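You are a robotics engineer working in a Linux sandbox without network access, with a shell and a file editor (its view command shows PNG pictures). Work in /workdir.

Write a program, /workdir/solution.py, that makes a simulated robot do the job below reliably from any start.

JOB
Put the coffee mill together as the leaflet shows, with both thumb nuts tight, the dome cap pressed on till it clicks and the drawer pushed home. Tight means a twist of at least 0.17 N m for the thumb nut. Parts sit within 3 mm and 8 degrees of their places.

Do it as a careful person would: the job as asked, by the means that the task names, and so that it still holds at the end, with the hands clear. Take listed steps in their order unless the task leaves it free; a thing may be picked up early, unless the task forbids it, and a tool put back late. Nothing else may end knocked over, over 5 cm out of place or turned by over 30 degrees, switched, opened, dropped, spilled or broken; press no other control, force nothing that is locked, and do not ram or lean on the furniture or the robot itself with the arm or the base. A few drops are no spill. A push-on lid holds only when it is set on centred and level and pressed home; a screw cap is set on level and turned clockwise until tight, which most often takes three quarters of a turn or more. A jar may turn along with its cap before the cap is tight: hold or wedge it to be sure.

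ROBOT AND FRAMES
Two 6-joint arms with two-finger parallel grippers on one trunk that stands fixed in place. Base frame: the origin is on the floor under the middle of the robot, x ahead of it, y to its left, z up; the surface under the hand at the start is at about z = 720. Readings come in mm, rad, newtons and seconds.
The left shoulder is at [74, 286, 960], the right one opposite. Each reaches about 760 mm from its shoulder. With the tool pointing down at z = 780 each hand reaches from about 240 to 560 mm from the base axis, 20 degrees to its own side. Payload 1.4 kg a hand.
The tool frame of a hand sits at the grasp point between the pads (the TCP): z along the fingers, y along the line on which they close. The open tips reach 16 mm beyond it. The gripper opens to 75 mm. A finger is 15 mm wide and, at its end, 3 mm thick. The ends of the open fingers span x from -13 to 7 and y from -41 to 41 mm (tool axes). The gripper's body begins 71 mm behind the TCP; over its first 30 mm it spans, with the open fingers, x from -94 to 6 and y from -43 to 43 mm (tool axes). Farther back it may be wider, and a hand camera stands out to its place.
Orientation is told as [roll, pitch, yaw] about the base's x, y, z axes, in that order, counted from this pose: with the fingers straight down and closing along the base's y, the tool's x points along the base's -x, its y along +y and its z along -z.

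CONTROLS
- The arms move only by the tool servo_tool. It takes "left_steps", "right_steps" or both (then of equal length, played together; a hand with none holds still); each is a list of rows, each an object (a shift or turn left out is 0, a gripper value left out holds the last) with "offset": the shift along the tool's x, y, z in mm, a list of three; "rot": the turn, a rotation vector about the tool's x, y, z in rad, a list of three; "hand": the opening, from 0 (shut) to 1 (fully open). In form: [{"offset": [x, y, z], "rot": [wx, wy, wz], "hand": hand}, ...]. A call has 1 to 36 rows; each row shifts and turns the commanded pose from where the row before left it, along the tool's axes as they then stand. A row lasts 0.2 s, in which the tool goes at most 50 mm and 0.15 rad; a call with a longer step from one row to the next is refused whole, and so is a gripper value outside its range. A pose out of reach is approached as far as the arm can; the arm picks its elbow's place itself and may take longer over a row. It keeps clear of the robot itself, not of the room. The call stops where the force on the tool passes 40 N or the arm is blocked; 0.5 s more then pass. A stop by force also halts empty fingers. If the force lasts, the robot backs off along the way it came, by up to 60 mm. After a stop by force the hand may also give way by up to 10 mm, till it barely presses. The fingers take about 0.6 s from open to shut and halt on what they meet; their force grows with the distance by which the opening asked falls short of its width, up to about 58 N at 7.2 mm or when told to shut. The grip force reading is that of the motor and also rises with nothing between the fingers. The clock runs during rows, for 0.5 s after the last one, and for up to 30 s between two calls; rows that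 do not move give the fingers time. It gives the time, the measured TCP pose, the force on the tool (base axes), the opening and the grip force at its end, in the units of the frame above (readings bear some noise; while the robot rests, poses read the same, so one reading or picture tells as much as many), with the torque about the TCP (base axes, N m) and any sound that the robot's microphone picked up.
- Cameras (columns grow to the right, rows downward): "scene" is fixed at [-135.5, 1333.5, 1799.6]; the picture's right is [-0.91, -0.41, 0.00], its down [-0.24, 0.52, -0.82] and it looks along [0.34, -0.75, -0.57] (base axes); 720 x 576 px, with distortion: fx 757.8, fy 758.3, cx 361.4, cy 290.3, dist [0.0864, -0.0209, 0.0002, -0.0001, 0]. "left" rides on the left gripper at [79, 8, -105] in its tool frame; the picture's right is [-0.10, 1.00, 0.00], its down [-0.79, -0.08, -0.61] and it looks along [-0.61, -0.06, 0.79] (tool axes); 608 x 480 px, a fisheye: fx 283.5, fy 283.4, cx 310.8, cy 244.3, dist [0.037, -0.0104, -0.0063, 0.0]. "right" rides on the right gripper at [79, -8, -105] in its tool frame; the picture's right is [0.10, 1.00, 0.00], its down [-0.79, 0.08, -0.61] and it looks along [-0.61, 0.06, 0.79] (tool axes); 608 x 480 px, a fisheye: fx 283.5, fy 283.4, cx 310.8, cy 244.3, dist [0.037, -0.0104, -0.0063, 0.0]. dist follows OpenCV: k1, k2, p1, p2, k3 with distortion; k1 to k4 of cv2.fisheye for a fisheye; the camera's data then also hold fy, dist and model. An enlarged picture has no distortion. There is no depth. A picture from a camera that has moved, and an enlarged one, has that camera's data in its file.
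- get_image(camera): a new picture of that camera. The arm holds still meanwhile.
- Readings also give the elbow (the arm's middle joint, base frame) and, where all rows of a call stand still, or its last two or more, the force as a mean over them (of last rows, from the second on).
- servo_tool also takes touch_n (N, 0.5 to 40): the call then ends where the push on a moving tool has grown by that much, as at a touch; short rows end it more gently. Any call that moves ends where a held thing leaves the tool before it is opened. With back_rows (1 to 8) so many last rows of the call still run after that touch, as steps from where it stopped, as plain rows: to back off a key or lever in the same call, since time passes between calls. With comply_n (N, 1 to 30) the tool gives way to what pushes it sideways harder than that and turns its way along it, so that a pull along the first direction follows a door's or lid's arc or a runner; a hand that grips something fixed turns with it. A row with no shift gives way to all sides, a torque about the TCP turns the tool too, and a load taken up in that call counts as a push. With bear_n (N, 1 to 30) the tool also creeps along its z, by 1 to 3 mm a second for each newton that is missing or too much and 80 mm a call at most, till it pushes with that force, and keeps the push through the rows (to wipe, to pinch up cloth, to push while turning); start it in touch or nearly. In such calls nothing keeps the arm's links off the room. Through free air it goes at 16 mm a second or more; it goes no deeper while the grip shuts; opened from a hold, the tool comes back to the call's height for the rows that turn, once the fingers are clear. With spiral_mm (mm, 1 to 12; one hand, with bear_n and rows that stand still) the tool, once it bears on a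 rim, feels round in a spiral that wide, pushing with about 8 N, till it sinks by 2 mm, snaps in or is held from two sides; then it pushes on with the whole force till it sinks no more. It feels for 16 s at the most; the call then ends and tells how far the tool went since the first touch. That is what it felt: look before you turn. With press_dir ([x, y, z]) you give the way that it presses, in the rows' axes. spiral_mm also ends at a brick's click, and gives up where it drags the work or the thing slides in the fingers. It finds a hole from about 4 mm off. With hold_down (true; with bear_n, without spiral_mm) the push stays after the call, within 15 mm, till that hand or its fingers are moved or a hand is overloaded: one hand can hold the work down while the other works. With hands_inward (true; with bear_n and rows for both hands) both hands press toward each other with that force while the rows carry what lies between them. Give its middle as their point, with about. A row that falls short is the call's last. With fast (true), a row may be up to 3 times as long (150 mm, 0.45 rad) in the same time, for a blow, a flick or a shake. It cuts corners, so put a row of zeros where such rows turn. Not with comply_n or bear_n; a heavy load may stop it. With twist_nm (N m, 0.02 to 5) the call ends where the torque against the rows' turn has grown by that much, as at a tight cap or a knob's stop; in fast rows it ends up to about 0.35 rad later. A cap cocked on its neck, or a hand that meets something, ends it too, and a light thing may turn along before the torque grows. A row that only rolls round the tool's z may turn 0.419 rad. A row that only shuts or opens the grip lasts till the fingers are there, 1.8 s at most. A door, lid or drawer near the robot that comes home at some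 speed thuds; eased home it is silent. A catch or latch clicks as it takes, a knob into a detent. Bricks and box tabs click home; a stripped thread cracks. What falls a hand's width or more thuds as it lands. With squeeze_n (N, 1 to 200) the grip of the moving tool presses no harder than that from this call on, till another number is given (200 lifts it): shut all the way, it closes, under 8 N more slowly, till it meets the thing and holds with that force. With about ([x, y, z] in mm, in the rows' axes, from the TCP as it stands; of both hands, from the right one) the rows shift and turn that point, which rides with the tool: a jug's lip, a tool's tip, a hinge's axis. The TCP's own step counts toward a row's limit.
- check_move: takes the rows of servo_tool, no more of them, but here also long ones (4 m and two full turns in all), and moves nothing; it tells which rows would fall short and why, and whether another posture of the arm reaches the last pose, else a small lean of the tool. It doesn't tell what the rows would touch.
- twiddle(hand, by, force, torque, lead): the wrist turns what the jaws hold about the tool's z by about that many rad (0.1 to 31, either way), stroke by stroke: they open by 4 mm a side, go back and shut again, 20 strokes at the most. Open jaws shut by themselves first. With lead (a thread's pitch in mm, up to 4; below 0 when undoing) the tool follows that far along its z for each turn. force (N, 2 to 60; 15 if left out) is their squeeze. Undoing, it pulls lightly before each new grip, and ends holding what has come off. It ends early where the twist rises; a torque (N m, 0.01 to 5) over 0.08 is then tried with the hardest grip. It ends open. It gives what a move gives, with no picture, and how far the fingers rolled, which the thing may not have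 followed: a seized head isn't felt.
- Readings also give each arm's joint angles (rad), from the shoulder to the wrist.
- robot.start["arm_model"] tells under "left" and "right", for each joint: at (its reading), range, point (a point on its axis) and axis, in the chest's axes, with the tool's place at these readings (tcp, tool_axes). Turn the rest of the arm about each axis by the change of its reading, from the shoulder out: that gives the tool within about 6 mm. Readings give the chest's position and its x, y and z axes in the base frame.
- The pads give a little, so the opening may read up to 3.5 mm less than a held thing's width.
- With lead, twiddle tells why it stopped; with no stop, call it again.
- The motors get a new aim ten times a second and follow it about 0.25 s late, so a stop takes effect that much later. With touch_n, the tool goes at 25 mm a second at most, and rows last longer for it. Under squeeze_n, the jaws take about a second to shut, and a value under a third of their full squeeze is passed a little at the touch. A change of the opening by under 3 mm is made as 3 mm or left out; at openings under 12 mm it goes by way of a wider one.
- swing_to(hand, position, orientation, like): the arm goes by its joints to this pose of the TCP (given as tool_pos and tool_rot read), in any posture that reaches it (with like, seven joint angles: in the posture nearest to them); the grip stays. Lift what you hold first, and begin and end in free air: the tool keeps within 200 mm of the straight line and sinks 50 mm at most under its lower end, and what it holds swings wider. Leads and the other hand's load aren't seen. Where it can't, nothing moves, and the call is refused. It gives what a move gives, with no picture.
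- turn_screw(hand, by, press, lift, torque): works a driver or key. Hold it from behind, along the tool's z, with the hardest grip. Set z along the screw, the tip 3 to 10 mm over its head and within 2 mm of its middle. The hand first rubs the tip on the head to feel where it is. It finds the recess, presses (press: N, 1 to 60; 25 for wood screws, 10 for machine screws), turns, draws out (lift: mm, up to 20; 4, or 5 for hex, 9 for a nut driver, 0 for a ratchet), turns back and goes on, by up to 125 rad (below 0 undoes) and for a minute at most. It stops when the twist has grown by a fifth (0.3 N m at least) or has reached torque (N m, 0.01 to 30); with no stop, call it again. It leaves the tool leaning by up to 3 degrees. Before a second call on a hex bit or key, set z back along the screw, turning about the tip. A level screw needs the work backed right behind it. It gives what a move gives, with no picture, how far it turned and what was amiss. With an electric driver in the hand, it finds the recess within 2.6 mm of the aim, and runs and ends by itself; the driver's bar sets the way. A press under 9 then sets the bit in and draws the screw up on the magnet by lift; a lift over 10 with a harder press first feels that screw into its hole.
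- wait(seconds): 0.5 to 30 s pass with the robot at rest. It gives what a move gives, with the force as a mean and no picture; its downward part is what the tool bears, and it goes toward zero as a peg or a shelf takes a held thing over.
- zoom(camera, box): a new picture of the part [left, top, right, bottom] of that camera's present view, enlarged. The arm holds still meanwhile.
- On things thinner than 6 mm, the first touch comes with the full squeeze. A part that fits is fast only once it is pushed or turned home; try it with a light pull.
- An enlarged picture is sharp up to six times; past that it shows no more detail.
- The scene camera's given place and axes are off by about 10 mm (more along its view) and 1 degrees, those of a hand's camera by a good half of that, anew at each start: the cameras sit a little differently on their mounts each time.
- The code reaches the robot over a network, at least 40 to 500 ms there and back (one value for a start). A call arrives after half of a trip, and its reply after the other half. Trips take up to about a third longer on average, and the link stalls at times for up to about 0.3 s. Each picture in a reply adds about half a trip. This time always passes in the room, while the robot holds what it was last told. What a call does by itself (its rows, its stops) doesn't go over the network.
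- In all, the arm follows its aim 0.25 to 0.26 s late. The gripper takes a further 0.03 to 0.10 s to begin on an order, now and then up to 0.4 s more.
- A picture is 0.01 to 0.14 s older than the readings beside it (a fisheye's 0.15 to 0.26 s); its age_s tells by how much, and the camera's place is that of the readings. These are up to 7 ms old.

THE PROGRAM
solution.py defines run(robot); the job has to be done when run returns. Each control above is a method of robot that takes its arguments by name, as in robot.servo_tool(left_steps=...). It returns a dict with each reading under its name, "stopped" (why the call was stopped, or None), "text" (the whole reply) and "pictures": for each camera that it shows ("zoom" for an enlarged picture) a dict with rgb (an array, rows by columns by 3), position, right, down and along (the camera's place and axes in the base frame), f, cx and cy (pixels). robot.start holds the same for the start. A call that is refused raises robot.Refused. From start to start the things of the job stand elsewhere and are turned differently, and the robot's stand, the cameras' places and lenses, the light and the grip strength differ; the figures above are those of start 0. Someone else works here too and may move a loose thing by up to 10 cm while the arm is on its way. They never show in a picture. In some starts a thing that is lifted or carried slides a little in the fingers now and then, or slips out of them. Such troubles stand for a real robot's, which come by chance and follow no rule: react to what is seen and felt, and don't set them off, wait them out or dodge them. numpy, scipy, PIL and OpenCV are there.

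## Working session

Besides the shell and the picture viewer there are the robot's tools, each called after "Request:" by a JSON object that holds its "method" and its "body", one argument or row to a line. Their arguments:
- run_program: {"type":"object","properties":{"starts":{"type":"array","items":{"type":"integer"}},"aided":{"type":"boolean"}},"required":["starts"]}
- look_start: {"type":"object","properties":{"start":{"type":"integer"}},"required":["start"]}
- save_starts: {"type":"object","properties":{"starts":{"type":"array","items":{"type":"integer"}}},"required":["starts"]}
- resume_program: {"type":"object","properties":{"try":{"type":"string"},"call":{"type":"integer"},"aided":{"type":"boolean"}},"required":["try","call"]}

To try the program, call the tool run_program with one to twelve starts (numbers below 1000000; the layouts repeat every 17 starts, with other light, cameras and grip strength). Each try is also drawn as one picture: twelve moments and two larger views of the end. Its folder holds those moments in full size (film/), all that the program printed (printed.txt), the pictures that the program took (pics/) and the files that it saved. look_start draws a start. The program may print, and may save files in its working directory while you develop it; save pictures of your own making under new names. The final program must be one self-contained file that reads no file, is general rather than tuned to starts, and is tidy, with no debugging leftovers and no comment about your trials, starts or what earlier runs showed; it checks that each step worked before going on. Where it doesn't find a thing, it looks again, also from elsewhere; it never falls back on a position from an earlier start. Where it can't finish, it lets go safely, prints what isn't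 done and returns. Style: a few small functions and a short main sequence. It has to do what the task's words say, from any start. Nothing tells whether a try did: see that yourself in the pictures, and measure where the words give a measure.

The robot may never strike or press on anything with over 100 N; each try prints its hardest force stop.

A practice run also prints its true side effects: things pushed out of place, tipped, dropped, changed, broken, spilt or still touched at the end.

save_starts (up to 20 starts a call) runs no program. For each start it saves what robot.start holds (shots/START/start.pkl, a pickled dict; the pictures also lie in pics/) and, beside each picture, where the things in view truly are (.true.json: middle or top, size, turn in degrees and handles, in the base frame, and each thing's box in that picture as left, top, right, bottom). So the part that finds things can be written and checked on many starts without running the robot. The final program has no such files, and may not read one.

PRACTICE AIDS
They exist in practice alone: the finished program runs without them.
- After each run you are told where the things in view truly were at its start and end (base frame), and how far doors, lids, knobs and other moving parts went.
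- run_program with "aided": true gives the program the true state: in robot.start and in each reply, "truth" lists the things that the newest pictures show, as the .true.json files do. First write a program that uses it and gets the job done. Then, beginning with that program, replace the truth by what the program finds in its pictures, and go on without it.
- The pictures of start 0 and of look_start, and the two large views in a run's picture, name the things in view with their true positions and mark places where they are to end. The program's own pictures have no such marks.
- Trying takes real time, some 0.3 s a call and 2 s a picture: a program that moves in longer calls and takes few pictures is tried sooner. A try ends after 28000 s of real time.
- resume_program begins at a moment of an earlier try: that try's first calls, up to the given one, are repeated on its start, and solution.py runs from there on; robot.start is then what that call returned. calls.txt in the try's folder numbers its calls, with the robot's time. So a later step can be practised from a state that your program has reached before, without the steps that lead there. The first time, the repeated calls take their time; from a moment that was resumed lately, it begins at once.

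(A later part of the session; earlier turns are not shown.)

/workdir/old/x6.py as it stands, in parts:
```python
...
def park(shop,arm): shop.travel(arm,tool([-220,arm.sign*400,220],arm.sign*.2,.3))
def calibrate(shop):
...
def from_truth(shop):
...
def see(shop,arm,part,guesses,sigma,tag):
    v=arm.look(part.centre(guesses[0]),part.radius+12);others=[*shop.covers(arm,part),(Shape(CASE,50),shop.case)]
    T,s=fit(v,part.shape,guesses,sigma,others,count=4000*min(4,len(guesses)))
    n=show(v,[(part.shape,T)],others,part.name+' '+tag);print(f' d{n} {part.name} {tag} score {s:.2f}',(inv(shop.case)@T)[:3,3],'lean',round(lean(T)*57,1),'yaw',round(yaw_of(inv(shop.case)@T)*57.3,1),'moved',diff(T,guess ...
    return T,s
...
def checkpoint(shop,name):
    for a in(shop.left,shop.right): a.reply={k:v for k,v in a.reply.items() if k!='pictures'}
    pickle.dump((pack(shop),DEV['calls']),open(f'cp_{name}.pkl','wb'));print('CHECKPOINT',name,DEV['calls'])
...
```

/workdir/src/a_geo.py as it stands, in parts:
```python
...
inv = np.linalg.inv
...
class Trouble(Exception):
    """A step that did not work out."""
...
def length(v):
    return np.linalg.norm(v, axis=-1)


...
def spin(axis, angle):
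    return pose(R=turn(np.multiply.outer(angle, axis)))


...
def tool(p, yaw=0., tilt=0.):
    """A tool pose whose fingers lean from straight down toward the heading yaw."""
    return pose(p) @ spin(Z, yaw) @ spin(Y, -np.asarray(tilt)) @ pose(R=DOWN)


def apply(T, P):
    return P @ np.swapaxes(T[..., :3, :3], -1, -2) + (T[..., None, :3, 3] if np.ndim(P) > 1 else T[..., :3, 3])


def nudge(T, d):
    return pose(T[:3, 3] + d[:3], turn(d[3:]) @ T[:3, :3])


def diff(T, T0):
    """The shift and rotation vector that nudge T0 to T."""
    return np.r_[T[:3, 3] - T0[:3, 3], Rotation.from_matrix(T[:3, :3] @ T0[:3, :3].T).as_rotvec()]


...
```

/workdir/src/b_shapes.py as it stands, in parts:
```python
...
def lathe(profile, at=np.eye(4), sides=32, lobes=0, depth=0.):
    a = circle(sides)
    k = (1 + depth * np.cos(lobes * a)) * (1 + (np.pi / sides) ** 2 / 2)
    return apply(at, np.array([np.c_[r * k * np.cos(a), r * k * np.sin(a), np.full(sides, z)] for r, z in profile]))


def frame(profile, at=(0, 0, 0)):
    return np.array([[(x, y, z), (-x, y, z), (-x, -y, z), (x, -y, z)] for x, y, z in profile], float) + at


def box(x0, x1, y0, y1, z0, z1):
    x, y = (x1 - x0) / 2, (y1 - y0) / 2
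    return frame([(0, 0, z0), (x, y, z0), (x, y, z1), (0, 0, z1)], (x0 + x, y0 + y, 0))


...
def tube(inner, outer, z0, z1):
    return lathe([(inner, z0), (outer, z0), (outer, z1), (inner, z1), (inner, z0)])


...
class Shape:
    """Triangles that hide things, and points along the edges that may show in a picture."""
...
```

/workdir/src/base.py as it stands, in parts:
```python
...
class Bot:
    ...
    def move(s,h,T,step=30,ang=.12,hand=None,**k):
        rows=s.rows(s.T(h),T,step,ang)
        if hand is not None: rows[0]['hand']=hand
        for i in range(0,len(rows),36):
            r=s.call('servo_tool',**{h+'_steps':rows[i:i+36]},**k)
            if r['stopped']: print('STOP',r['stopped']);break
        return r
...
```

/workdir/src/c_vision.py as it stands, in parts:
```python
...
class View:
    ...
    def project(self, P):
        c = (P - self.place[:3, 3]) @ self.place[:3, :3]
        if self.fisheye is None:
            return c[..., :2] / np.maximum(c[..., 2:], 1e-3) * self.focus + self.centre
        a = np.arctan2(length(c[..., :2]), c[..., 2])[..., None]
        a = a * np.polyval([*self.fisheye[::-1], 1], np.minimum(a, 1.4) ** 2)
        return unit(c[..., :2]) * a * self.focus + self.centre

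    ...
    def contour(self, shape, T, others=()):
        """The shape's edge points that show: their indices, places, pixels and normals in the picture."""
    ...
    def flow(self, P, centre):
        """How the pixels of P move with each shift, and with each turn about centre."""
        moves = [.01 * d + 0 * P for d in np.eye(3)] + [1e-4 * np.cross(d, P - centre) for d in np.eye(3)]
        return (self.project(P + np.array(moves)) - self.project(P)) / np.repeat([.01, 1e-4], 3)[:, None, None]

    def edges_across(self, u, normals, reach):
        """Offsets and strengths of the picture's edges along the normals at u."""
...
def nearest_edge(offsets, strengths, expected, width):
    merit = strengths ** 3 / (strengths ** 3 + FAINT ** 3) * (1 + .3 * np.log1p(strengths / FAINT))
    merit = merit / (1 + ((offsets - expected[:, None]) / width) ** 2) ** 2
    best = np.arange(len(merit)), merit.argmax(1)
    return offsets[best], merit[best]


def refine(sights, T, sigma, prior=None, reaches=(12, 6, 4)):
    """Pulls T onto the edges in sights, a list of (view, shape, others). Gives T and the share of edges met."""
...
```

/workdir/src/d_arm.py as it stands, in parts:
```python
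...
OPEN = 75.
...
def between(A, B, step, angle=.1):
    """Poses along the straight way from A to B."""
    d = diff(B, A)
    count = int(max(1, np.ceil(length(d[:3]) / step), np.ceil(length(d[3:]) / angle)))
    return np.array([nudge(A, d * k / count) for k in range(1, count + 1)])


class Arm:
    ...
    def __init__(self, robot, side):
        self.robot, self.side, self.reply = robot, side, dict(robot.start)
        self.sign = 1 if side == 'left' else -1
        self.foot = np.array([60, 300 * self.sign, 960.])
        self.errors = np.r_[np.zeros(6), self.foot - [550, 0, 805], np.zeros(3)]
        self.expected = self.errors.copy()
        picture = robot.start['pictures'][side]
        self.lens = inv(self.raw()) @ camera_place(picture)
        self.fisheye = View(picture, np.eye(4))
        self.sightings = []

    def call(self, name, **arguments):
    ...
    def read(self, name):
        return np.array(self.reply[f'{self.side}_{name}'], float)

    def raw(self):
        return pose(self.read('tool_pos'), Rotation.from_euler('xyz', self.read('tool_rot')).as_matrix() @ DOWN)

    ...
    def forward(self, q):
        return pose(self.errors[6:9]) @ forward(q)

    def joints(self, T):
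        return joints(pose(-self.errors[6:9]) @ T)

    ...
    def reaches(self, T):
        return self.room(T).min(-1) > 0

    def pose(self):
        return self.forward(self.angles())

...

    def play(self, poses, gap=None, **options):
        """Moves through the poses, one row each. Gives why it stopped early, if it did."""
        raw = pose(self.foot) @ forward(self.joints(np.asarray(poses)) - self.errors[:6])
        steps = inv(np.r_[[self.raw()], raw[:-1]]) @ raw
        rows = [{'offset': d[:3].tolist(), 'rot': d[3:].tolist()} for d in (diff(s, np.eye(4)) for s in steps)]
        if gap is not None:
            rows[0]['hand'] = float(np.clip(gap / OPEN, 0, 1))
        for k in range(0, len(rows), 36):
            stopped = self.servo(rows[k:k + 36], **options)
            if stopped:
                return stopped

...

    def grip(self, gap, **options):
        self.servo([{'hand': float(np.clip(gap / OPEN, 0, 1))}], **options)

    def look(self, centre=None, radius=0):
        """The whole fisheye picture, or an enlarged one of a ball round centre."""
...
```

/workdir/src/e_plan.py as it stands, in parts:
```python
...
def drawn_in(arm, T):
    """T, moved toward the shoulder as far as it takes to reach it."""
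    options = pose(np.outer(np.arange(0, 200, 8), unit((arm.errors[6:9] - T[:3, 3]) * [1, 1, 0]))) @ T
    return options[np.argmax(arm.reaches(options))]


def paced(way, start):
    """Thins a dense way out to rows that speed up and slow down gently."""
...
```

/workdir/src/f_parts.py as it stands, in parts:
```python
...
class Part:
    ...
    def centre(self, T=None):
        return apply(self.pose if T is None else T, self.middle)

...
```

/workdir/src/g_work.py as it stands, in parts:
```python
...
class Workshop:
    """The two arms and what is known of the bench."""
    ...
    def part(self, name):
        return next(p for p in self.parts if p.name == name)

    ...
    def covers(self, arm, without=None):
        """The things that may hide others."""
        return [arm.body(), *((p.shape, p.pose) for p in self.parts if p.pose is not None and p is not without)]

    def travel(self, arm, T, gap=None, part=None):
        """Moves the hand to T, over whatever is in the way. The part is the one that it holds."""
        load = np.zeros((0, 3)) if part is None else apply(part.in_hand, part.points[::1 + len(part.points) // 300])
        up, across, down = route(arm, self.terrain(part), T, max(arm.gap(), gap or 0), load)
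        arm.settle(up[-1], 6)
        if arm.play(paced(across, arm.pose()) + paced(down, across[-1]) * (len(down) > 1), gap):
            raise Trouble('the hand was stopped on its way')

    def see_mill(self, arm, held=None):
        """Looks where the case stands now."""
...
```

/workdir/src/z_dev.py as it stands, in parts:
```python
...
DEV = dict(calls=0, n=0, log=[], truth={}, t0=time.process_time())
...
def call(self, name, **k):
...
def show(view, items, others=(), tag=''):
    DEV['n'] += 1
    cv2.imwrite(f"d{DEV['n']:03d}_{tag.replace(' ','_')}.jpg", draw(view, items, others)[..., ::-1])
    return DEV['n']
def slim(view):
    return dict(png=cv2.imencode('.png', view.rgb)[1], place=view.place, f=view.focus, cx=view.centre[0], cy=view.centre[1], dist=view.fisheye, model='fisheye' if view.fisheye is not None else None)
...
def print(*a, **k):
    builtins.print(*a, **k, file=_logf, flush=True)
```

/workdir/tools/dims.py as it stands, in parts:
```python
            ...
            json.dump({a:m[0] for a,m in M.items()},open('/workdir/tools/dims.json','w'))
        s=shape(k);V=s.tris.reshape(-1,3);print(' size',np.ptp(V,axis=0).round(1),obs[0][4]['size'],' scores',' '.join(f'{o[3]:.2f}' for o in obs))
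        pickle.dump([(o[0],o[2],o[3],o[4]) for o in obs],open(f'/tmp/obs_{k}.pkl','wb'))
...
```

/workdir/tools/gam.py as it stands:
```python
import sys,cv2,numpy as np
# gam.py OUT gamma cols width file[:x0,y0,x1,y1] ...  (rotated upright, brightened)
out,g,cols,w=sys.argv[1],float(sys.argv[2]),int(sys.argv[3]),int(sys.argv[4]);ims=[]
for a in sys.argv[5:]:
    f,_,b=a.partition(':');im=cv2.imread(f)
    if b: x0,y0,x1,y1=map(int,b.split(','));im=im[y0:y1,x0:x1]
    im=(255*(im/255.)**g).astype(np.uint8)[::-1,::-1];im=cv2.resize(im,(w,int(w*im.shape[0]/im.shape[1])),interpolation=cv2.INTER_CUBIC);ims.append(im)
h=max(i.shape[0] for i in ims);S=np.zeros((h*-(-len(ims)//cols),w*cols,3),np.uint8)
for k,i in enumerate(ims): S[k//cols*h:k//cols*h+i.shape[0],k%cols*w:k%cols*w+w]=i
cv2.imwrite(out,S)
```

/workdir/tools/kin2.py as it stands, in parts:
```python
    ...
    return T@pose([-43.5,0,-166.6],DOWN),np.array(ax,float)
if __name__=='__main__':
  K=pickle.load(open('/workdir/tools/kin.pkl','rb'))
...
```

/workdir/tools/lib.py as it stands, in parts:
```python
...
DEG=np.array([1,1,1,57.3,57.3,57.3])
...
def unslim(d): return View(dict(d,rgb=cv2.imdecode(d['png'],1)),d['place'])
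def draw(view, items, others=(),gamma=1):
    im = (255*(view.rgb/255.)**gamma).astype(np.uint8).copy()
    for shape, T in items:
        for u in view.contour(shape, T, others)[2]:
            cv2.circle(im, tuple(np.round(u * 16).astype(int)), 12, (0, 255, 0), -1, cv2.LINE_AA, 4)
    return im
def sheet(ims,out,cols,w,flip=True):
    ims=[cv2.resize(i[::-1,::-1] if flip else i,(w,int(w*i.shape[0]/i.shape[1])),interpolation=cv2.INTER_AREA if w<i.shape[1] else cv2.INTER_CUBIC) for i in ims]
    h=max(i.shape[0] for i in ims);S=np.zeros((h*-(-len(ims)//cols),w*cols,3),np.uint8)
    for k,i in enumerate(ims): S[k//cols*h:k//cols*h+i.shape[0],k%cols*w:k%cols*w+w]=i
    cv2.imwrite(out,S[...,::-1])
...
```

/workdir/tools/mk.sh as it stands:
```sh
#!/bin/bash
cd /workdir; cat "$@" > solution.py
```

View /workdir/v/a.png

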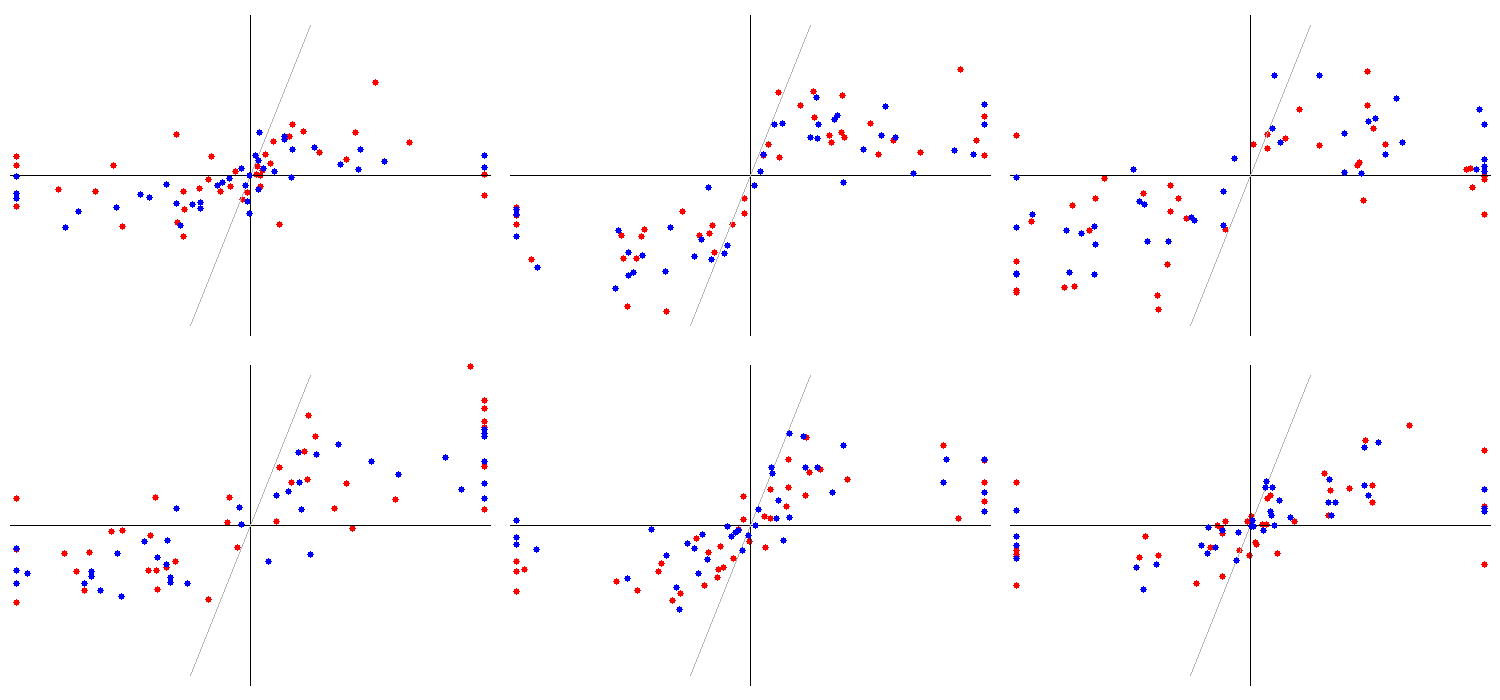

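```bash
cd /workdir; cat > /tmp/k.py <<'EOF'
exec(open('/workdir/tools/lib.py').read())
for s in(6,):
    L=pickle.load(open(f'/workdir/runs/010_start{s}/log.pkl','rb'))
    for a,b in zip(L[:47],L[1:48]): print(b['tag'],'step',(diff(b['aim'],a['aim'])*DEG).round(1),' aim-meas',(diff(b['aim'],b['raw'])*DEG).round(1))
EOF
python3 /tmp/k.py
```

```text
near step [ 1.8 -2.1  2.3  0.4  0.3  0. ]  aim-meas [ 1.  -0.5 -0.3 -0.2  0.1 -0. ]
near step [ 0.4 -0.8 -3.  -1.   0.3  0. ]  aim-meas [ 0.7 -0.9 -0.3 -0.2  0.1 -0.1]
near step [-3.4 -0.2 -0.4  0.6 -1.   1.4]  aim-meas [ 0.7 -0.2  3.6  0.5 -0.5  0.2]
near step [ 5.2 -7.7 -6.5 -0.2 -0.2 -1.2]  aim-meas [ 0.1 -0.5 -1.1 -0.  -0.   0. ]
far step [  83.  -106.4    5.6    4.8  -12.2  -22.5]  aim-meas [ 2.3  0.1 -0.4  0.5 -0.3 -0.2]
near step [ 8.2  2.6  2.7 -0.6 -1.9  0.2]  aim-meas [ 2.1  0.4 -1.3  0.1 -0.2 -0.2]
near step [-7.7 -7.5 -5.4  0.5  0.8 -0.3]  aim-meas [ 0.3 -1.2  2.2  0.4 -0.5  0.2]
near step [-0.1  5.1  0.7  0.8  2.1  0.5]  aim-meas [-0.4  0.6 -2.3  0.2  0.6  0.1]
near step [-3.7  2.8  0.   0.3 -2.3  0.7]  aim-meas [ 1.5  2.   4.8  0.4 -0.9  0.6]
far step [-14.5 -14.8  13.1   0.3   5.3 -43.4]  aim-meas [ 0.4  0.7 -0.   0.   0.3  0. ]
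near step [-3.9 -4.4  0.8 -0.5  0.3  0.9]  aim-meas [-1.9 -0.5  0.6 -0.1 -0.1  0. ]
near step [-2.7  5.4  4.1  0.2 -1.2 -0. ]  aim-meas [-0.5  1.1  3.1  0.  -0.6  0.1]
near step [ 7.6  2.6 -6.3 -1.4  0.8 -1.4]  aim-meas [ 1.2  0.7 -0.2 -0.2  0.1 -0.3]
near step [ 2.1 -2.8 -5.1  0.3  1.2  1.3]  aim-meas [ 0.2 -0.3 -0.4 -0.   0.1  0.1]
far step [-138.4  -26.9    9.5    4.1   13.1   45.9]  aim-meas [-1.6  0.2  1.2  0.1  0.2  0.1]
near step [ 1.  -0.4 -1.   1.2 -2.6 -0.2]  aim-meas [ 0.7  0.2  0.9  0.4 -0.5  0.1]
near step [-0.9 -5.3  2.4 -2.   3.6  0. ]  aim-meas [-0.  -1.6 -0.1 -0.1  0.3 -0. ]
near step [ 2.5 10.6  0.2 -0.2 -2.7  2.2]  aim-meas [ 0.1  0.4  1.1 -0.2 -0.5  0.2]
near step [-3.1 -7.6 -1.   0.8  2.7 -2. ]  aim-meas [ 0.6 -0.7  0.   0.1  0.3 -0.2]
far step [ 40.7  15.1  23.8   1.1 -12.7 -16.2]  aim-meas [ 1.1 -0.1  3.1 -0.2 -0.8  0.1]
near step [ 6.1 -6.1 -9.9  0.7  2.9 -1.1]  aim-meas [-0.4 -0.6  0.7  0.2  0.3 -0.1]
near step [-11.1   8.5   6.5  -1.3  -3.3   1.8]  aim-meas [-0.2 -0.1  0.8 -0.1 -0.4 -0. ]
near step [ 3.4 -1.2  2.7 -0.4  0.  -1.7]  aim-meas [ 0.6  0.3  0.5 -0.4  0.  -0.2]
near step [ 1.6 -5.6 -3.7  2.6  0.3  1. ]  aim-meas [ 1.1 -0.6  0.3  0.2  0.   0.1]
far step [ 77.7 -29.5  11.6  -1.5  12.5   5. ]  aim-meas [-0.2 -1.6 -0.4  0.1  0.4  0. ]
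near step [-4.6  3.3 -2.4 -1.2 -1.  -0.4]  aim-meas [ 0.3  0.6  2.8 -0.4 -0.6  0. ]
near step [11.1 -8.   3.  -1.2  1.1  1.5]  aim-meas [-1.  -0.4 -1.  -0.2  0.4  0.3]
near step [-7.5  2.2  0.3  3.2  0.8  1.2]  aim-meas [-1.7 -0.4  1.   0.3 -0.1  0.4]
near step [ 1.8  0.1 -1.4 -0.9 -0.6 -2.3]  aim-meas [ 0.1  1.   2.6 -0.1 -0.5 -0.2]
far step [-146.8   56.    14.7   -1.9  -17.2  -16.3]  aim-meas [ 0.5  0.1  0.9  0.  -0.4 -0.2]
near step [ 2.6  5.3  2.   0.2 -1.1  3.3]  aim-meas [ 0.   0.6  0.6  0.1 -0.4  0.6]
near step [ 1.  -9.8 -5.1 -0.  -0.7 -3.1]  aim-meas [ 0.8 -0.7  0.6  0.  -0.3 -0.3]
near step [-5.4  9.5  7.  -3.2  1.8 -2.1]  aim-meas [ 0.5  0.6  1.5 -0.1  0.2 -0. ]
near step [ 6.3 -4.2 -1.7  1.9  2.1  4.1]  aim-meas [-0.4 -0.6  1.2  0.3  0.2 -0.1]
far step [106.7 -56.3 -15.4   6.1  16.5  -4.9]  aim-meas [ 0.6 -0.3 -0.6  0.2  0.1 -0. ]
near step [ 7.5 -3.9 -1.2  0.6 -0.7 -0.3]  aim-meas [-0.2 -0.1  0.2  0.4 -0.1 -0.1]
near step [-9.7  3.3 -3.5 -1.1  0.5 -0.1]  aim-meas [ 0.7  0.8  3.1 -0.4 -0.6  0. ]
near step [ 2.5 -0.6  7.7  0.1  0.1 -0.4]  aim-meas [ 0.4  0.5  2.5 -0.1 -0.1  0.1]
near step [-2.3 -3.9 -0.9 -0.9 -0.7  1.2]  aim-meas [-0.6 -1.2  2.2 -0.3 -0.2  0. ]
to step [ 117.8   17.4 -106.9   -1.9  -19.6   16.7]  aim-meas [ 1.7  1.6 -1.6  0.1 -0.2  0.6]
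to step [  0.   0. -85.   0.   0.   0.]  aim-meas [-7.4  6.1 -7.3  1.   1.4  0.6]
press step [0. 0. 0. 0. 0. 0.]  aim-meas [-7.3  5.1 -6.9  0.9  1.4  0.5]
press step [  0.   0. -10.   0.   0.   0.]  aim-meas [ -9.4   4.5 -14.4   0.7   1.9   0.4]
press step [  0.   0. -10.   0.   0.   0.]  aim-meas [ -9.2   4.4 -23.6   0.7   2.1   0.4]
press step [  0.   0. -10.   0.   0.   0.]  aim-meas [-13.1   5.  -32.8   0.8   2.8   0.4]
press step [  0.   0. -15.   0.   0.   0.]  aim-meas [-23.    5.4 -46.7   0.9   4.6   0.4]
press step [  0.   0. -15.   0.   0.   0.]  aim-meas [-29.9   6.4 -60.6   1.    5.8   0.6]
```

```bash
cd /workdir
python3 - <<'EOF'
p='/workdir/src/d_arm.py';s=open(p).read()
a=s.index('    def play(');b=s.index('    def grip(')
s=s[:a]+'''    def aimed(self):
        """The pose that the arm is commanded to. The soft joints rest some millimetres off it."""
        return self.forward(joints(pose(-self.foot) @ self.aim) + self.errors[:6])

    def play(self, poses, gap=None, **options):
        """Commands the poses, one row each. Gives why it stopped early, if it did."""
        aims = np.r_[[self.aim], pose(self.foot) @ forward(self.joints(np.asarray(poses)) - self.errors[:6])]
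        steps = [diff(step, np.eye(4)) for step in inv(aims[:-1]) @ aims[1:]]
        rows = [{'offset': d[:3].tolist(), 'rot': d[3:].tolist()} for d in steps]
        if gap is not None:
            rows[0]['hand'] = float(np.clip(gap / OPEN, 0, 1))
        for k in range(0, len(rows), 36):
            stopped = self.servo(rows[k:k + 36], **options)
            if stopped:
                self.aim = self.raw()
                return stopped
        self.aim = aims[-1]

    def servo(self, rows, **options):
        return self.call('servo_tool', **{self.side + '_steps': rows}, **options)['stopped']

    def go(self, *poses, step=10, gap=None):
        """Commands straight lines through the poses."""
        corners = [self.aimed(), *poses]
        if self.play(np.concatenate([between(A, B, step) for A, B in zip(corners, corners[1:])]), gap):
            raise Trouble('the hand met something')

    def settle(self, T, within=.8, tries=5):
        """Goes straight to T and takes up what the soft joints leave of the move. Gives whether it got there."""
        if length(diff(T, self.pose())[:3]) > 8:
            self.go(T)
        for k in range(tries + 1):
            error = diff(T, self.pose())
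            if length(error[:3] * [1, 1, .6]) < within and length(error[3:]) < .015 * max(1, within):
                return True
            aim = nudge(self.aimed(), error * [.7, .7, .9, .7, .7, .7])
            if k == tries or length(diff(aim, self.pose())[:3]) > 24:
                return False
            self.go(aim)

    def relax(self):
        self.go(self.pose())

'''+s[b:]
s=s.replace("        self.sightings = []\n","        self.sightings, self.aim = [], self.raw()\n")
open(p,'w').write(s)
p='/workdir/src/g_work.py';s=open(p).read()
s=s.replace("if arm.play(paced(across, arm.pose()) + paced(down, across[-1]) * (len(down) > 1), gap):","if arm.play(paced(across, arm.aimed()) + paced(down, across[-1]) * (len(down) > 1), gap):")
open(p,'w').write(s)
p='/workdir/src/z_dev.py';s=open(p).read()
s=s.replace("    return DEV['n']\n","    if items: pickle.dump(dict(tag=tag, view=slim(view), T=items[0][1], others=[([g.astype(np.float32) for g in s.solids], T) for s, T in others]), open(f\"o{DEV['n']:03d}_{tag.replace(' ','_')}.pkl\", 'wb'))\n    return DEV['n']\n")
open(p,'w').write(s)
EOF
cat > /tmp/m.py <<'EOF'
def run(robot):
    shop=Workshop(robot);calibrate(shop);from_truth(shop);checkpoint(shop,'cal');arm=shop.left
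    def shot(T,zoom=True):
        T=drawn_in(arm,T);shop.travel(arm,T,OPEN);print('err',diff(T,arm.pose())*DEG)
    for part in(shop.parts[0],shop.parts[4]):
        c=part.centre();az=np.arctan2(*(c-arm.errors[6:9])[1::-1])
        for k,(dy,tilt,h) in enumerate(((0,.1,110),(-1,.3,70),(1,.3,70),(0,.6,50),(-1.6,0,70),(1.6,0,70),(-.7,.6,45),(.7,.6,45))):
            T=tool(c+h*Z+25*np.array([np.cos(az+dy),np.sin(az+dy),0])*(1 if tilt<.5 else -1),az+dy,tilt)
            if not arm.reaches(drawn_in(arm,T)):continue
            shot(T)
            T,s=see(shop,arm,part,part.guesses if k==0 else[part.pose],(5,5,4,.06,.06,.06),'dims')
            if s>.55:part.pose=T
    for arm in(shop.left,shop.right):
        s=arm.sign
        for p,yaw,tilt in(([-95,0,-10],0,.85),([-110,-30,10],-.3,.7),([-90,60,20],-.7,.6),([-120,0,40],0,.4),([-30,0,50],-.3,.5),([0,90,50],-1.1,.6),([-60,110,30],-1.3,.5)):
            shot(tool(np.array(p)*[1,s,1],yaw*s,tilt))
            try: shop.see_mill(arm)
            except Trouble: pass
            v=arm.look(np.array([0,0,-30.]),95);show(v,[(shop.mill,shop.case)],shop.covers(arm),'mill zoom')
        park(shop,arm)
EOF
tools/mk.sh src/[a-g]_*.py src/z_dev.py old/x6.py /tmp/m.py
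```

```text
(no output)
```

Request:
{"method": "run_program", "body": {
  "starts": [7,12],
  "aided": true
}}

```text
start 7: the program ran to its end; ended at 215 s after 122 calls; force stops 0; side effects: none; picture: runs/013_start7/film.png
truly, at the start (base frame, mm): brass bush middle [320.0, 27.0, 725.0], turned 24.0 degrees; ring burr middle [563.0, -377.0, 744.0], turned -57.0 degrees; burr spindle middle [484.0, -203.0, 777.0], turned 127.0 degrees; bean hopper middle [465.0, 148.0, 758.0], turned -90.0 degrees; notched collar middle [427.0, -428.0, 724.0], turned 172.0 degrees; mill crank middle [402.0, -218.0, 747.0], turned -141.0 degrees; grounds drawer middle [483.0, 325.0, 754.0], turned -54.0 degrees; thumb nut middle [483.0, -131.0, 739.0], turned -105.0 degrees; thumb nut middle [550.0, -186.0, 739.0], turned 99.0 degrees; dome cap middle [567.0, -265.0, 740.0], turned -122.0 degrees; coffee mill case middle [535.0, -15.0, 777.0], turned -90.0 degrees; mill board middle [500.0, -15.0, 726.0], turned -90.0 degrees
truly, at the end (base frame, mm): brass bush middle [320.0, 27.0, 725.0], turned 24.0 degrees; ring burr middle [563.0, -377.0, 744.0], turned -57.0 degrees; burr spindle middle [484.0, -203.0, 777.0], turned 127.0 degrees; bean hopper middle [465.0, 148.0, 758.0], turned -90.0 degrees; notched collar middle [427.0, -428.0, 724.0], turned 172.0 degrees; mill crank middle [402.0, -218.0, 747.0], turned -141.0 degrees; grounds drawer middle [483.0, 325.0, 754.0], turned -54.0 degrees; thumb nut middle [483.0, -131.0, 739.0], turned -105.0 degrees; thumb nut middle [550.0, -186.0, 739.0], turned 99.0 degrees; dome cap middle [567.0, -265.0, 740.0], turned -122.0 degrees; teal gym shorts middle [609.0, -524.0, 754.0], its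 own corners (two of the hem, then the upper outer ends) [[563.0, -514.0, 721.0], [572.0, -643.0, 721.0], [676.0, -643.0, 725.0], [702.0, -494.0, 722.0]], the middle of its top edge [629.0, -600.0, 721.0], 18% lying open

start 12: the program ran to its end; ended at 222 s after 120 calls; force stops 0; side effects: none; picture: runs/013_start12/film.png
truly, at the start (base frame, mm): brass bush middle [434.0, 7.0, 737.0], turned 138.0 degrees; ring burr middle [474.0, -340.0, 746.0], turned -94.0 degrees; burr spindle middle [468.0, -271.0, 777.0], turned -10.0 degrees; bean hopper middle [465.0, 148.0, 758.0], turned -90.0 degrees; notched collar middle [395.0, -323.0, 736.0], turned -176.0 degrees; mill crank middle [554.0, -159.0, 747.0], turned 144.0 degrees; grounds drawer middle [417.0, 373.0, 749.0], turned -83.0 degrees; thumb nut middle [325.0, -191.0, 727.0], turned 23.0 degrees; thumb nut middle [428.0, -202.0, 739.0], turned 120.0 degrees; dome cap middle [359.0, -251.0, 728.0], turned -24.0 degrees; coffee mill case middle [535.0, -15.0, 777.0], turned -90.0 degrees; mill board middle [500.0, -15.0, 726.0], turned -90.0 degrees
truly, at the end (base frame, mm): brass bush middle [434.0, 7.0, 737.0], turned 138.0 degrees; ring burr middle [474.0, -340.0, 746.0], turned -94.0 degrees; burr spindle middle [468.0, -271.0, 777.0], turned -10.0 degrees; bean hopper middle [465.0, 148.0, 758.0], turned -90.0 degrees; notched collar middle [395.0, -323.0, 736.0], turned -176.0 degrees; mill crank middle [554.0, -159.0, 747.0], turned 144.0 degrees; grounds drawer middle [417.0, 373.0, 749.0], turned -83.0 degrees; thumb nut middle [325.0, -191.0, 727.0], turned 23.0 degrees; thumb nut middle [428.0, -202.0, 739.0], turned 120.0 degrees; dome cap middle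 [359.0, -251.0, 728.0], turned -24.0 degrees; teal gym shorts middle [609.0, -524.0, 754.0], its own corners (two of the hem, then the upper outer ends) [[563.0, -514.0, 721.0], [572.0, -643.0, 721.0], [676.0, -643.0, 725.0], [702.0, -494.0, 722.0]], the middle of its top edge [629.0, -600.0, 721.0], 18% lying open
```

```bash
cd /workdir; grep -h "^err" runs/013_*/log.txt | awk '{print}' | head -30 | cut -c1-60 | paste - - ; cat > tools/bundle.py <<'EOF'
exec(open('/workdir/tools/lib.py').read())
RY=spin(Y,-np.pi/2)
def case(a,t,p,d,s,rs,hs,b,z0,z1,x0,x1,wy,wi,zl,hp,rp):
    front=apply(pose([-x0,0,-(zl+z1)/2])@RY,frame([(0,0,-.6),((z1-zl)/2,wi,-.6),((z1-zl)/2,wi,0),((z1-zl)/2+.02,wi+.02,0)]))
    return [frame([(0,0,-t),(a,a,-t),(a,a,0),(p,p,0),(p,p,-d),(0,0,-d)]),box(-b,b,-b,b,-z0,-z1),box(-x0+.7,x1,-wy,wy,-z1,-t),front,
            lathe([(rp,-d),(rp,hp-1.5),(rp-1.5,hp),(0,hp)],sides=16),*[lathe([(rs,0),(rs,hs-1),(rs-1,hs),(0,hs)],pose([k*s,-k*s,0]),16) for k in(1,-1)]]
def drawer(w,l,h,t,z0,f,W,T,H,rk,k0,k1,zk,rn,re):
    return [frame([(0,0,z0),(l/2,w,z0),(l/2,w,h),(l/2-t,w-t,h),(l/2-t,w-t,f),(0,0,f)],(l/2,0,0)),box(-T,0,-W,W,0,H),
            lathe([(rn,0),(rn,k0-2),(rk,k0),(rk,k1-3),(re,k1),(0,k1)],pose([-T,0,zk])@RY,20)]
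def hopper(a,t,r0,r1,h1,r,h,ri,rh,rhi,hh,hb,s,rs,w,hs):
    return [box(-a,a,-a,a,0,t),lathe([(r0,t),(r1,h1),(r,h),(ri,h),(r0-2.5,t)]),tube(rhi,rh,hb,hh),*[lathe([(rs+.1,t+.05),(rs,t+.05),(rs,0)],pose([k*s,-k*s,0]),20) for k in(1,-1)]]
M=dict(mill=(case,dict(a=67.5,t=17.5,p=23,d=17,s=54,rs=3,hs=17.5,b=66.5,z0=73,z1=66.5,x0=52,x1=53,wy=54,wi=43.6,zl=24,hp=2,rp=3),['a'],2.5),
 drawer=(drawer,dict(w=42,l=91,h=36.6,t=3.5,z0=0,f=4,W=48,T=7,H=43.5,rk=8.7,k0=9,k1=20,zk=24,rn=3.5,re=6),['W'],2),
 hopper=(hopper,dict(a=65,t=2.2,r0=21,r1=33,h1=22.7,r=39.5,h=39.7,ri=36.8,rh=11,rhi=5.6,hh=52.8,hb=34,s=54,rs=3.8,w=5,hs=38),['a','h1'],2),
 bush=(lambda r,ri,h:[tube(ri,r,0,h)],dict(r=8,ri=3.6,h=10),[],1),
 nut=(lambda r,ri,h,b,rb:[lathe([(ri,0),(rb,0),(rb,b),(r,b),(r,h),(ri,h),(ri,0)])],dict(r=12.3,ri=3.3,h=14,b=3.7,rb=8),['h'],1),
 collar=(lambda r,ri,h,d:[lathe([(ri,0),(r,0),(r,h),(ri,h),(ri,0)],sides=48,lobes=12,depth=d/16)],dict(r=16,ri=5,h=9,d=.8),['r'],1),
 cap=(lambda r,h1,r2,h2,r3,h3,h:[lathe([(0,0),(r,0),(r,h1),(r2,h2),(r3,h3),(0,h)])],dict(r=8,h1=11,r2=6.7,h2=13.5,r3=5,h3=15.8,h=16.5),['r','h2'],1),
 burr=(lambda a,h1,r,ri,h:[frame([(11,11,0),(a,a,0),(a,a,h1),(a-.1,a-.1,h1)]),lathe([(r+.4,h1),(r,h1),(r,h),(ri,h),(ri,0)])],dict(a=22,h1=17.7,r=21.1,ri=16.5,h=28.1),['a'],1),
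 spindle=(lambda r0,h0,r1,h1,r,h2,a,h3,rp,h:[lathe([(0,0),(r0,0),(r0,h0),(r1,h1),(r,h1),(r,h2),(0,h2)]),box(-a,a,-a,a,h2,h3),lathe([(rp,h3),(rp,h-2.5),(rp-.5,h-1),(1.5,h),(0,h)],sides=20)],dict(r0=14.3,h0=6.6,r1=6.5,h1=24,r=4.8,h2=62.2,a=3.3,h3=81.7,rp=2.9,h=90),['h'],1),
 crank=(lambda a,ai,h,w,t,l,k,r,hk:[frame([(ai,ai,0),(a,a,0),(a,a,h),(ai,ai,h),(ai,ai,0)]),box(a,l,-w,w,0,t),lathe([(5.2,t),(5.8,11),(9.6,15),(r,18.4),(r-.3,26.7),(9.6,29.5),(5.4,hk-.3),(0,hk)],pose(k*X),20)],dict(a=8.9,ai=4,h=10.8,w=5.7,t=4,l=80,k=73,r=12,hk=31.8),['k'],1))
if os.path.exists('/workdir/tools/dims2.json'):
    for k,v in json.load(open('/workdir/tools/dims2.json')).items(): M[k][1].update({a:b for a,b in v.items() if a in M[k][1]})
def shape(k,**d): return Shape(M[k][0](**{**M[k][1],**d}),M[k][3])
def observations(k,pats):
    out=[]
    for f in sorted(sum([glob.glob(f'/workdir/runs/{p}') for p in pats],[])):
        o=pickle.load(open(f,'rb'))
        if o['tag'].split()[0]==k: out.append([f.split('runs/')[1][:-4],unslim(o['view']),o['T'],0,[(Shape([g.astype(float) for g in s],50),T) for s,T in o['others']]])
    return out
def bundle(k,obs,rounds,fixed=()):
    d=M[k][1];free=[a for a in d if a not in M[k][2] and a not in fixed];sig=np.array([5,5,5,.05,.05,.05])
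    for rd in range(rounds):
        s=shape(k);alt=[]
        for a in free:
            for e in(.01,-.01):
                t=shape(k,**{a:d[a]+e})
                if len(t.points)==len(s.points): alt.append((t.points-s.points)/e);break
            else: alt.append(0*s.points)
        A=np.eye(len(free))*.3;B=np.zeros(len(free))
        for o in obs: o[2],o[3]=refine([(o[1],s,o[4])],o[2],sig,reaches=(12,6,4) if rd<1 else(5,4))
        for _,v,T,sc,oth in obs:
            if sc<.8*np.median([q[3] for q in obs]):continue
            reach=max(4,9-2*rd);i,P,u,n=v.contour(s,T,oth);off,g=v.edges_across(u,n,reach);y,w=nearest_edge(off,g,np.zeros(len(i)),reach*.5);w=w*s.weights[i]
            J=(v.flow(P,T[:3,3])*n).sum(2).T;K=np.stack([((v.project(P+.01*a[i]@T[:3,:3].T)-u)*n).sum(1)/.01 for a in alt],1)
            G=np.linalg.solve(J.T*w@J+np.eye(6)*1e-3,J.T*w);K=K-J@(G@K);y=y-J@(G@y);A+=K.T*w@K;B+=K.T*w@y
        for a,v in zip(free,np.linalg.solve(A,B)): d[a]=float(d[a]+v)
    print(k,{a:round(v,2) for a,v in d.items()});print(' scores',' '.join(f'{o[3]:.2f}' for o in obs))
if __name__=='__main__':
    k=sys.argv[1];obs=observations(k,sys.argv[4:]);bundle(k,obs,int(sys.argv[2]))
    if int(sys.argv[2]): json.dump({a:m[1] for a,m in M.items()},open('/workdir/tools/dims2.json','w'))
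    s=shape(k);n=int(sys.argv[3]);sheet([draw(o[1],[(s,o[2])],o[4],.55) for o in obs[::max(1,len(obs)//n)][:n]],'/workdir/v/a.png',3,608)
EOF
export OMP_NUM_THREADS=1; time python3 tools/bundle.py mill 6 6 '013*/o*mill_zoom.pkl'
```

```text
err [-1.58  0.21  0.96 -0.1  -0.07 -0.13]	err [ 1.23 -1.68  2.19 -0.04 -0.43 -0.3 ]
err [-0.   -0.34  1.63  0.37 -0.12  0.34]	err [-1.23 -1.01 -1.89  0.03 -0.02 -0.49]
err [ 0.06 -0.61 -3.96  0.18  0.34 -0.26]	err [-0.22  0.35 -1.76  0.01  0.1   0.53]
err [ 0.05  0.49 -3.28  0.13  0.18 -0.17]	err [-1.31  0.38 -3.36  0.13  0.13  0.37]
err [-1.52  0.37 -4.07  0.26  0.34 -0.41]	err [ 0.12 -2.42 -0.4  -0.25 -0.4  -0.52]
err [ 1.13  1.22 -0.26  0.07 -0.48  0.49]	err [-2.03 -0.53 -5.01  0.19  0.14 -0.55]
err [-1.85 -0.74 -3.1   0.4   0.42 -0.63]	err [ 0.98  1.08 -0.45  0.07 -0.25  0.08]
err [-0.94 -1.48 -4.4   0.1  -0.04 -0.44]	err [-1.54 -0.21 -3.69  0.15  0.1   0.24]
err [-2.   -0.46 -5.55  0.58  0.11 -0.13]	err [-1.58  1.08 -5.51  0.3   0.18 -0.51]
err [-1.44  0.99 -4.31 -0.05  0.02 -0.54]	err [-0.46 -1.23 -4.74  0.45 -0.15 -0.18]
err [-2.23  0.7  -3.07  0.12  0.04 -0.22]	err [-0.01  0.69  2.9  -0.3  -0.5  -0.14]
err [-1.41  0.15  0.33 -0.03 -0.49 -0.37]	err [-1.47 -1.41 -2.35 -0.24  0.25 -0.24]
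err [-1.61 -1.64 -4.   -0.09  0.27  0.26]	err [-0.42 -0.57 -2.01  0.16  0.15  0.11]
err [-0.34  0.22 -1.96 -0.18 -0.05 -0.1 ]	err [-0.49 -1.58 -5.91 -0.02  0.44  0.26]
err [-0.71 -1.36  1.3   0.28 -0.18  0.14]	err [-0.68 -1.9   1.31  0.34 -0.45  0.15]
mill {'a': 67.5, 't': 17.61, 'p': 23.08, 'd': 17.34, 's': 54.13, 'rs': 2.85, 'hs': 17.18, 'b': 67.25, 'z0': 73.37, 'z1': 66.67, 'x0': 53.02, 'x1': 52.73, 'wy': 54.28, 'wi': 44.07, 'zl': 23.61, 'hp': 2.29, 'rp': 2.98}
 scores 0.74 0.79 0.78 0.79 0.85 0.82 0.78 0.77 0.80 0.83 0.77 0.86 0.85 0.78 0.82 0.82 0.77 0.84 0.83 0.83 0.77 0.84 0.84 0.81 0.83 0.80 0.83 0.79
real	0m8.559s
user	0m8.247s
sys	0m0.188s
```

View /workdir/v/a.png

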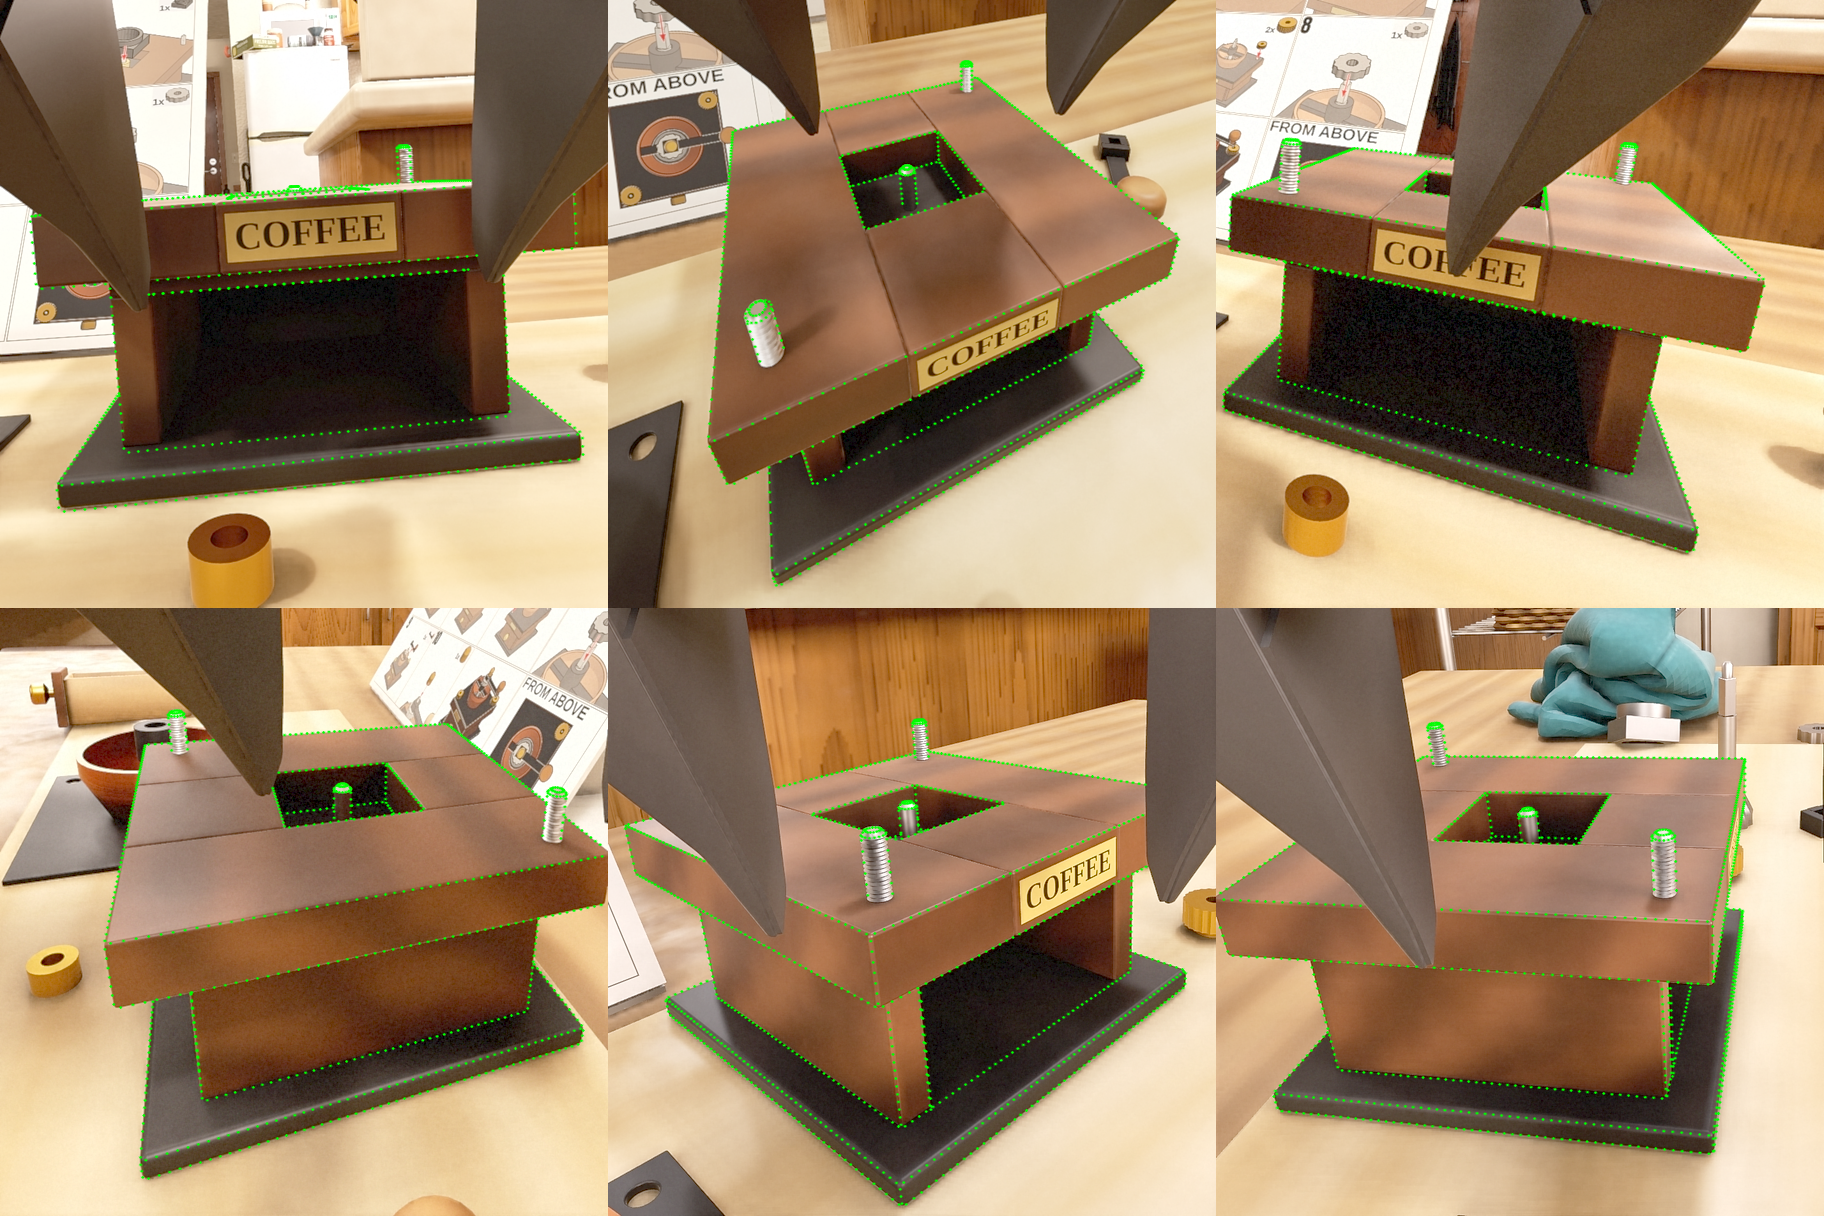

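```bash
cd /workdir; export OMP_NUM_THREADS=1; python3 tools/bundle.py mill 4 6 '013*/o*mill*.pkl'; python3 tools/bundle.py hopper 7 6 '013*/o*.pkl'; cp v/a.png v/c.png; python3 tools/bundle.py drawer 7 6 '013*/o*.pkl'; cp v/a.png v/b.png
```

```text
mill {'a': 67.5, 't': 17.55, 'p': 23.06, 'd': 17.38, 's': 54.15, 'rs': 2.84, 'hs': 17.22, 'b': 67.22, 'z0': 73.28, 'z1': 66.51, 'x0': 53.01, 'x1': 52.75, 'wy': 54.25, 'wi': 44.0, 'zl': 23.49, 'hp': 2.33, 'rp': 2.96}
 scores 0.79 0.81 0.85 0.79 0.78 0.79 0.82 0.78 0.82 0.84 0.91 0.83 0.87 0.78 0.76 0.76 0.86 0.79 0.81 0.83 0.82 0.76 0.82 0.86 0.89 0.85 0.88 0.78 0.84 0.83 0.85 0.82 0.80 0.78 0.83 0.84 0.84 0.82 0.91 0.84 0.86 0.77 0.86 0.82 0.83 0.83 0.82 0.81 0.83 0.84 0.82 0.80 0.88 0.82 0.85 0.79
hopper {'a': 65, 't': 2.32, 'r0': 21.9, 'r1': 31.47, 'h1': 22.7, 'r': 40.06, 'h': 39.8, 'ri': 36.8, 'rh': 11.01, 'rhi': 5.63, 'hh': 52.82, 'hb': 34.03, 's': 54.21, 'rs': 4.09, 'w': 5.0, 'hs': 38.0}
 scores 0.96 0.97 0.96 0.89 0.96 0.97 0.89 0.90 0.96 0.96 0.97 0.91 0.97 0.96 0.91 0.91
drawer {'w': 42.17, 'l': 92.23, 'h': 37.19, 't': 3.63, 'z0': 0.43, 'f': 4.26, 'W': 48, 'T': 7.01, 'H': 43.35, 'rk': 8.84, 'k0': 9.0, 'k1': 19.26, 'zk': 23.77, 'rn': 3.91, 're': 7.17}
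 scores 0.84 0.83 0.83 0.79 0.71 0.77 0.70 0.77 0.81 0.69 0.77 0.75 0.73 0.80 0.77 0.68
```

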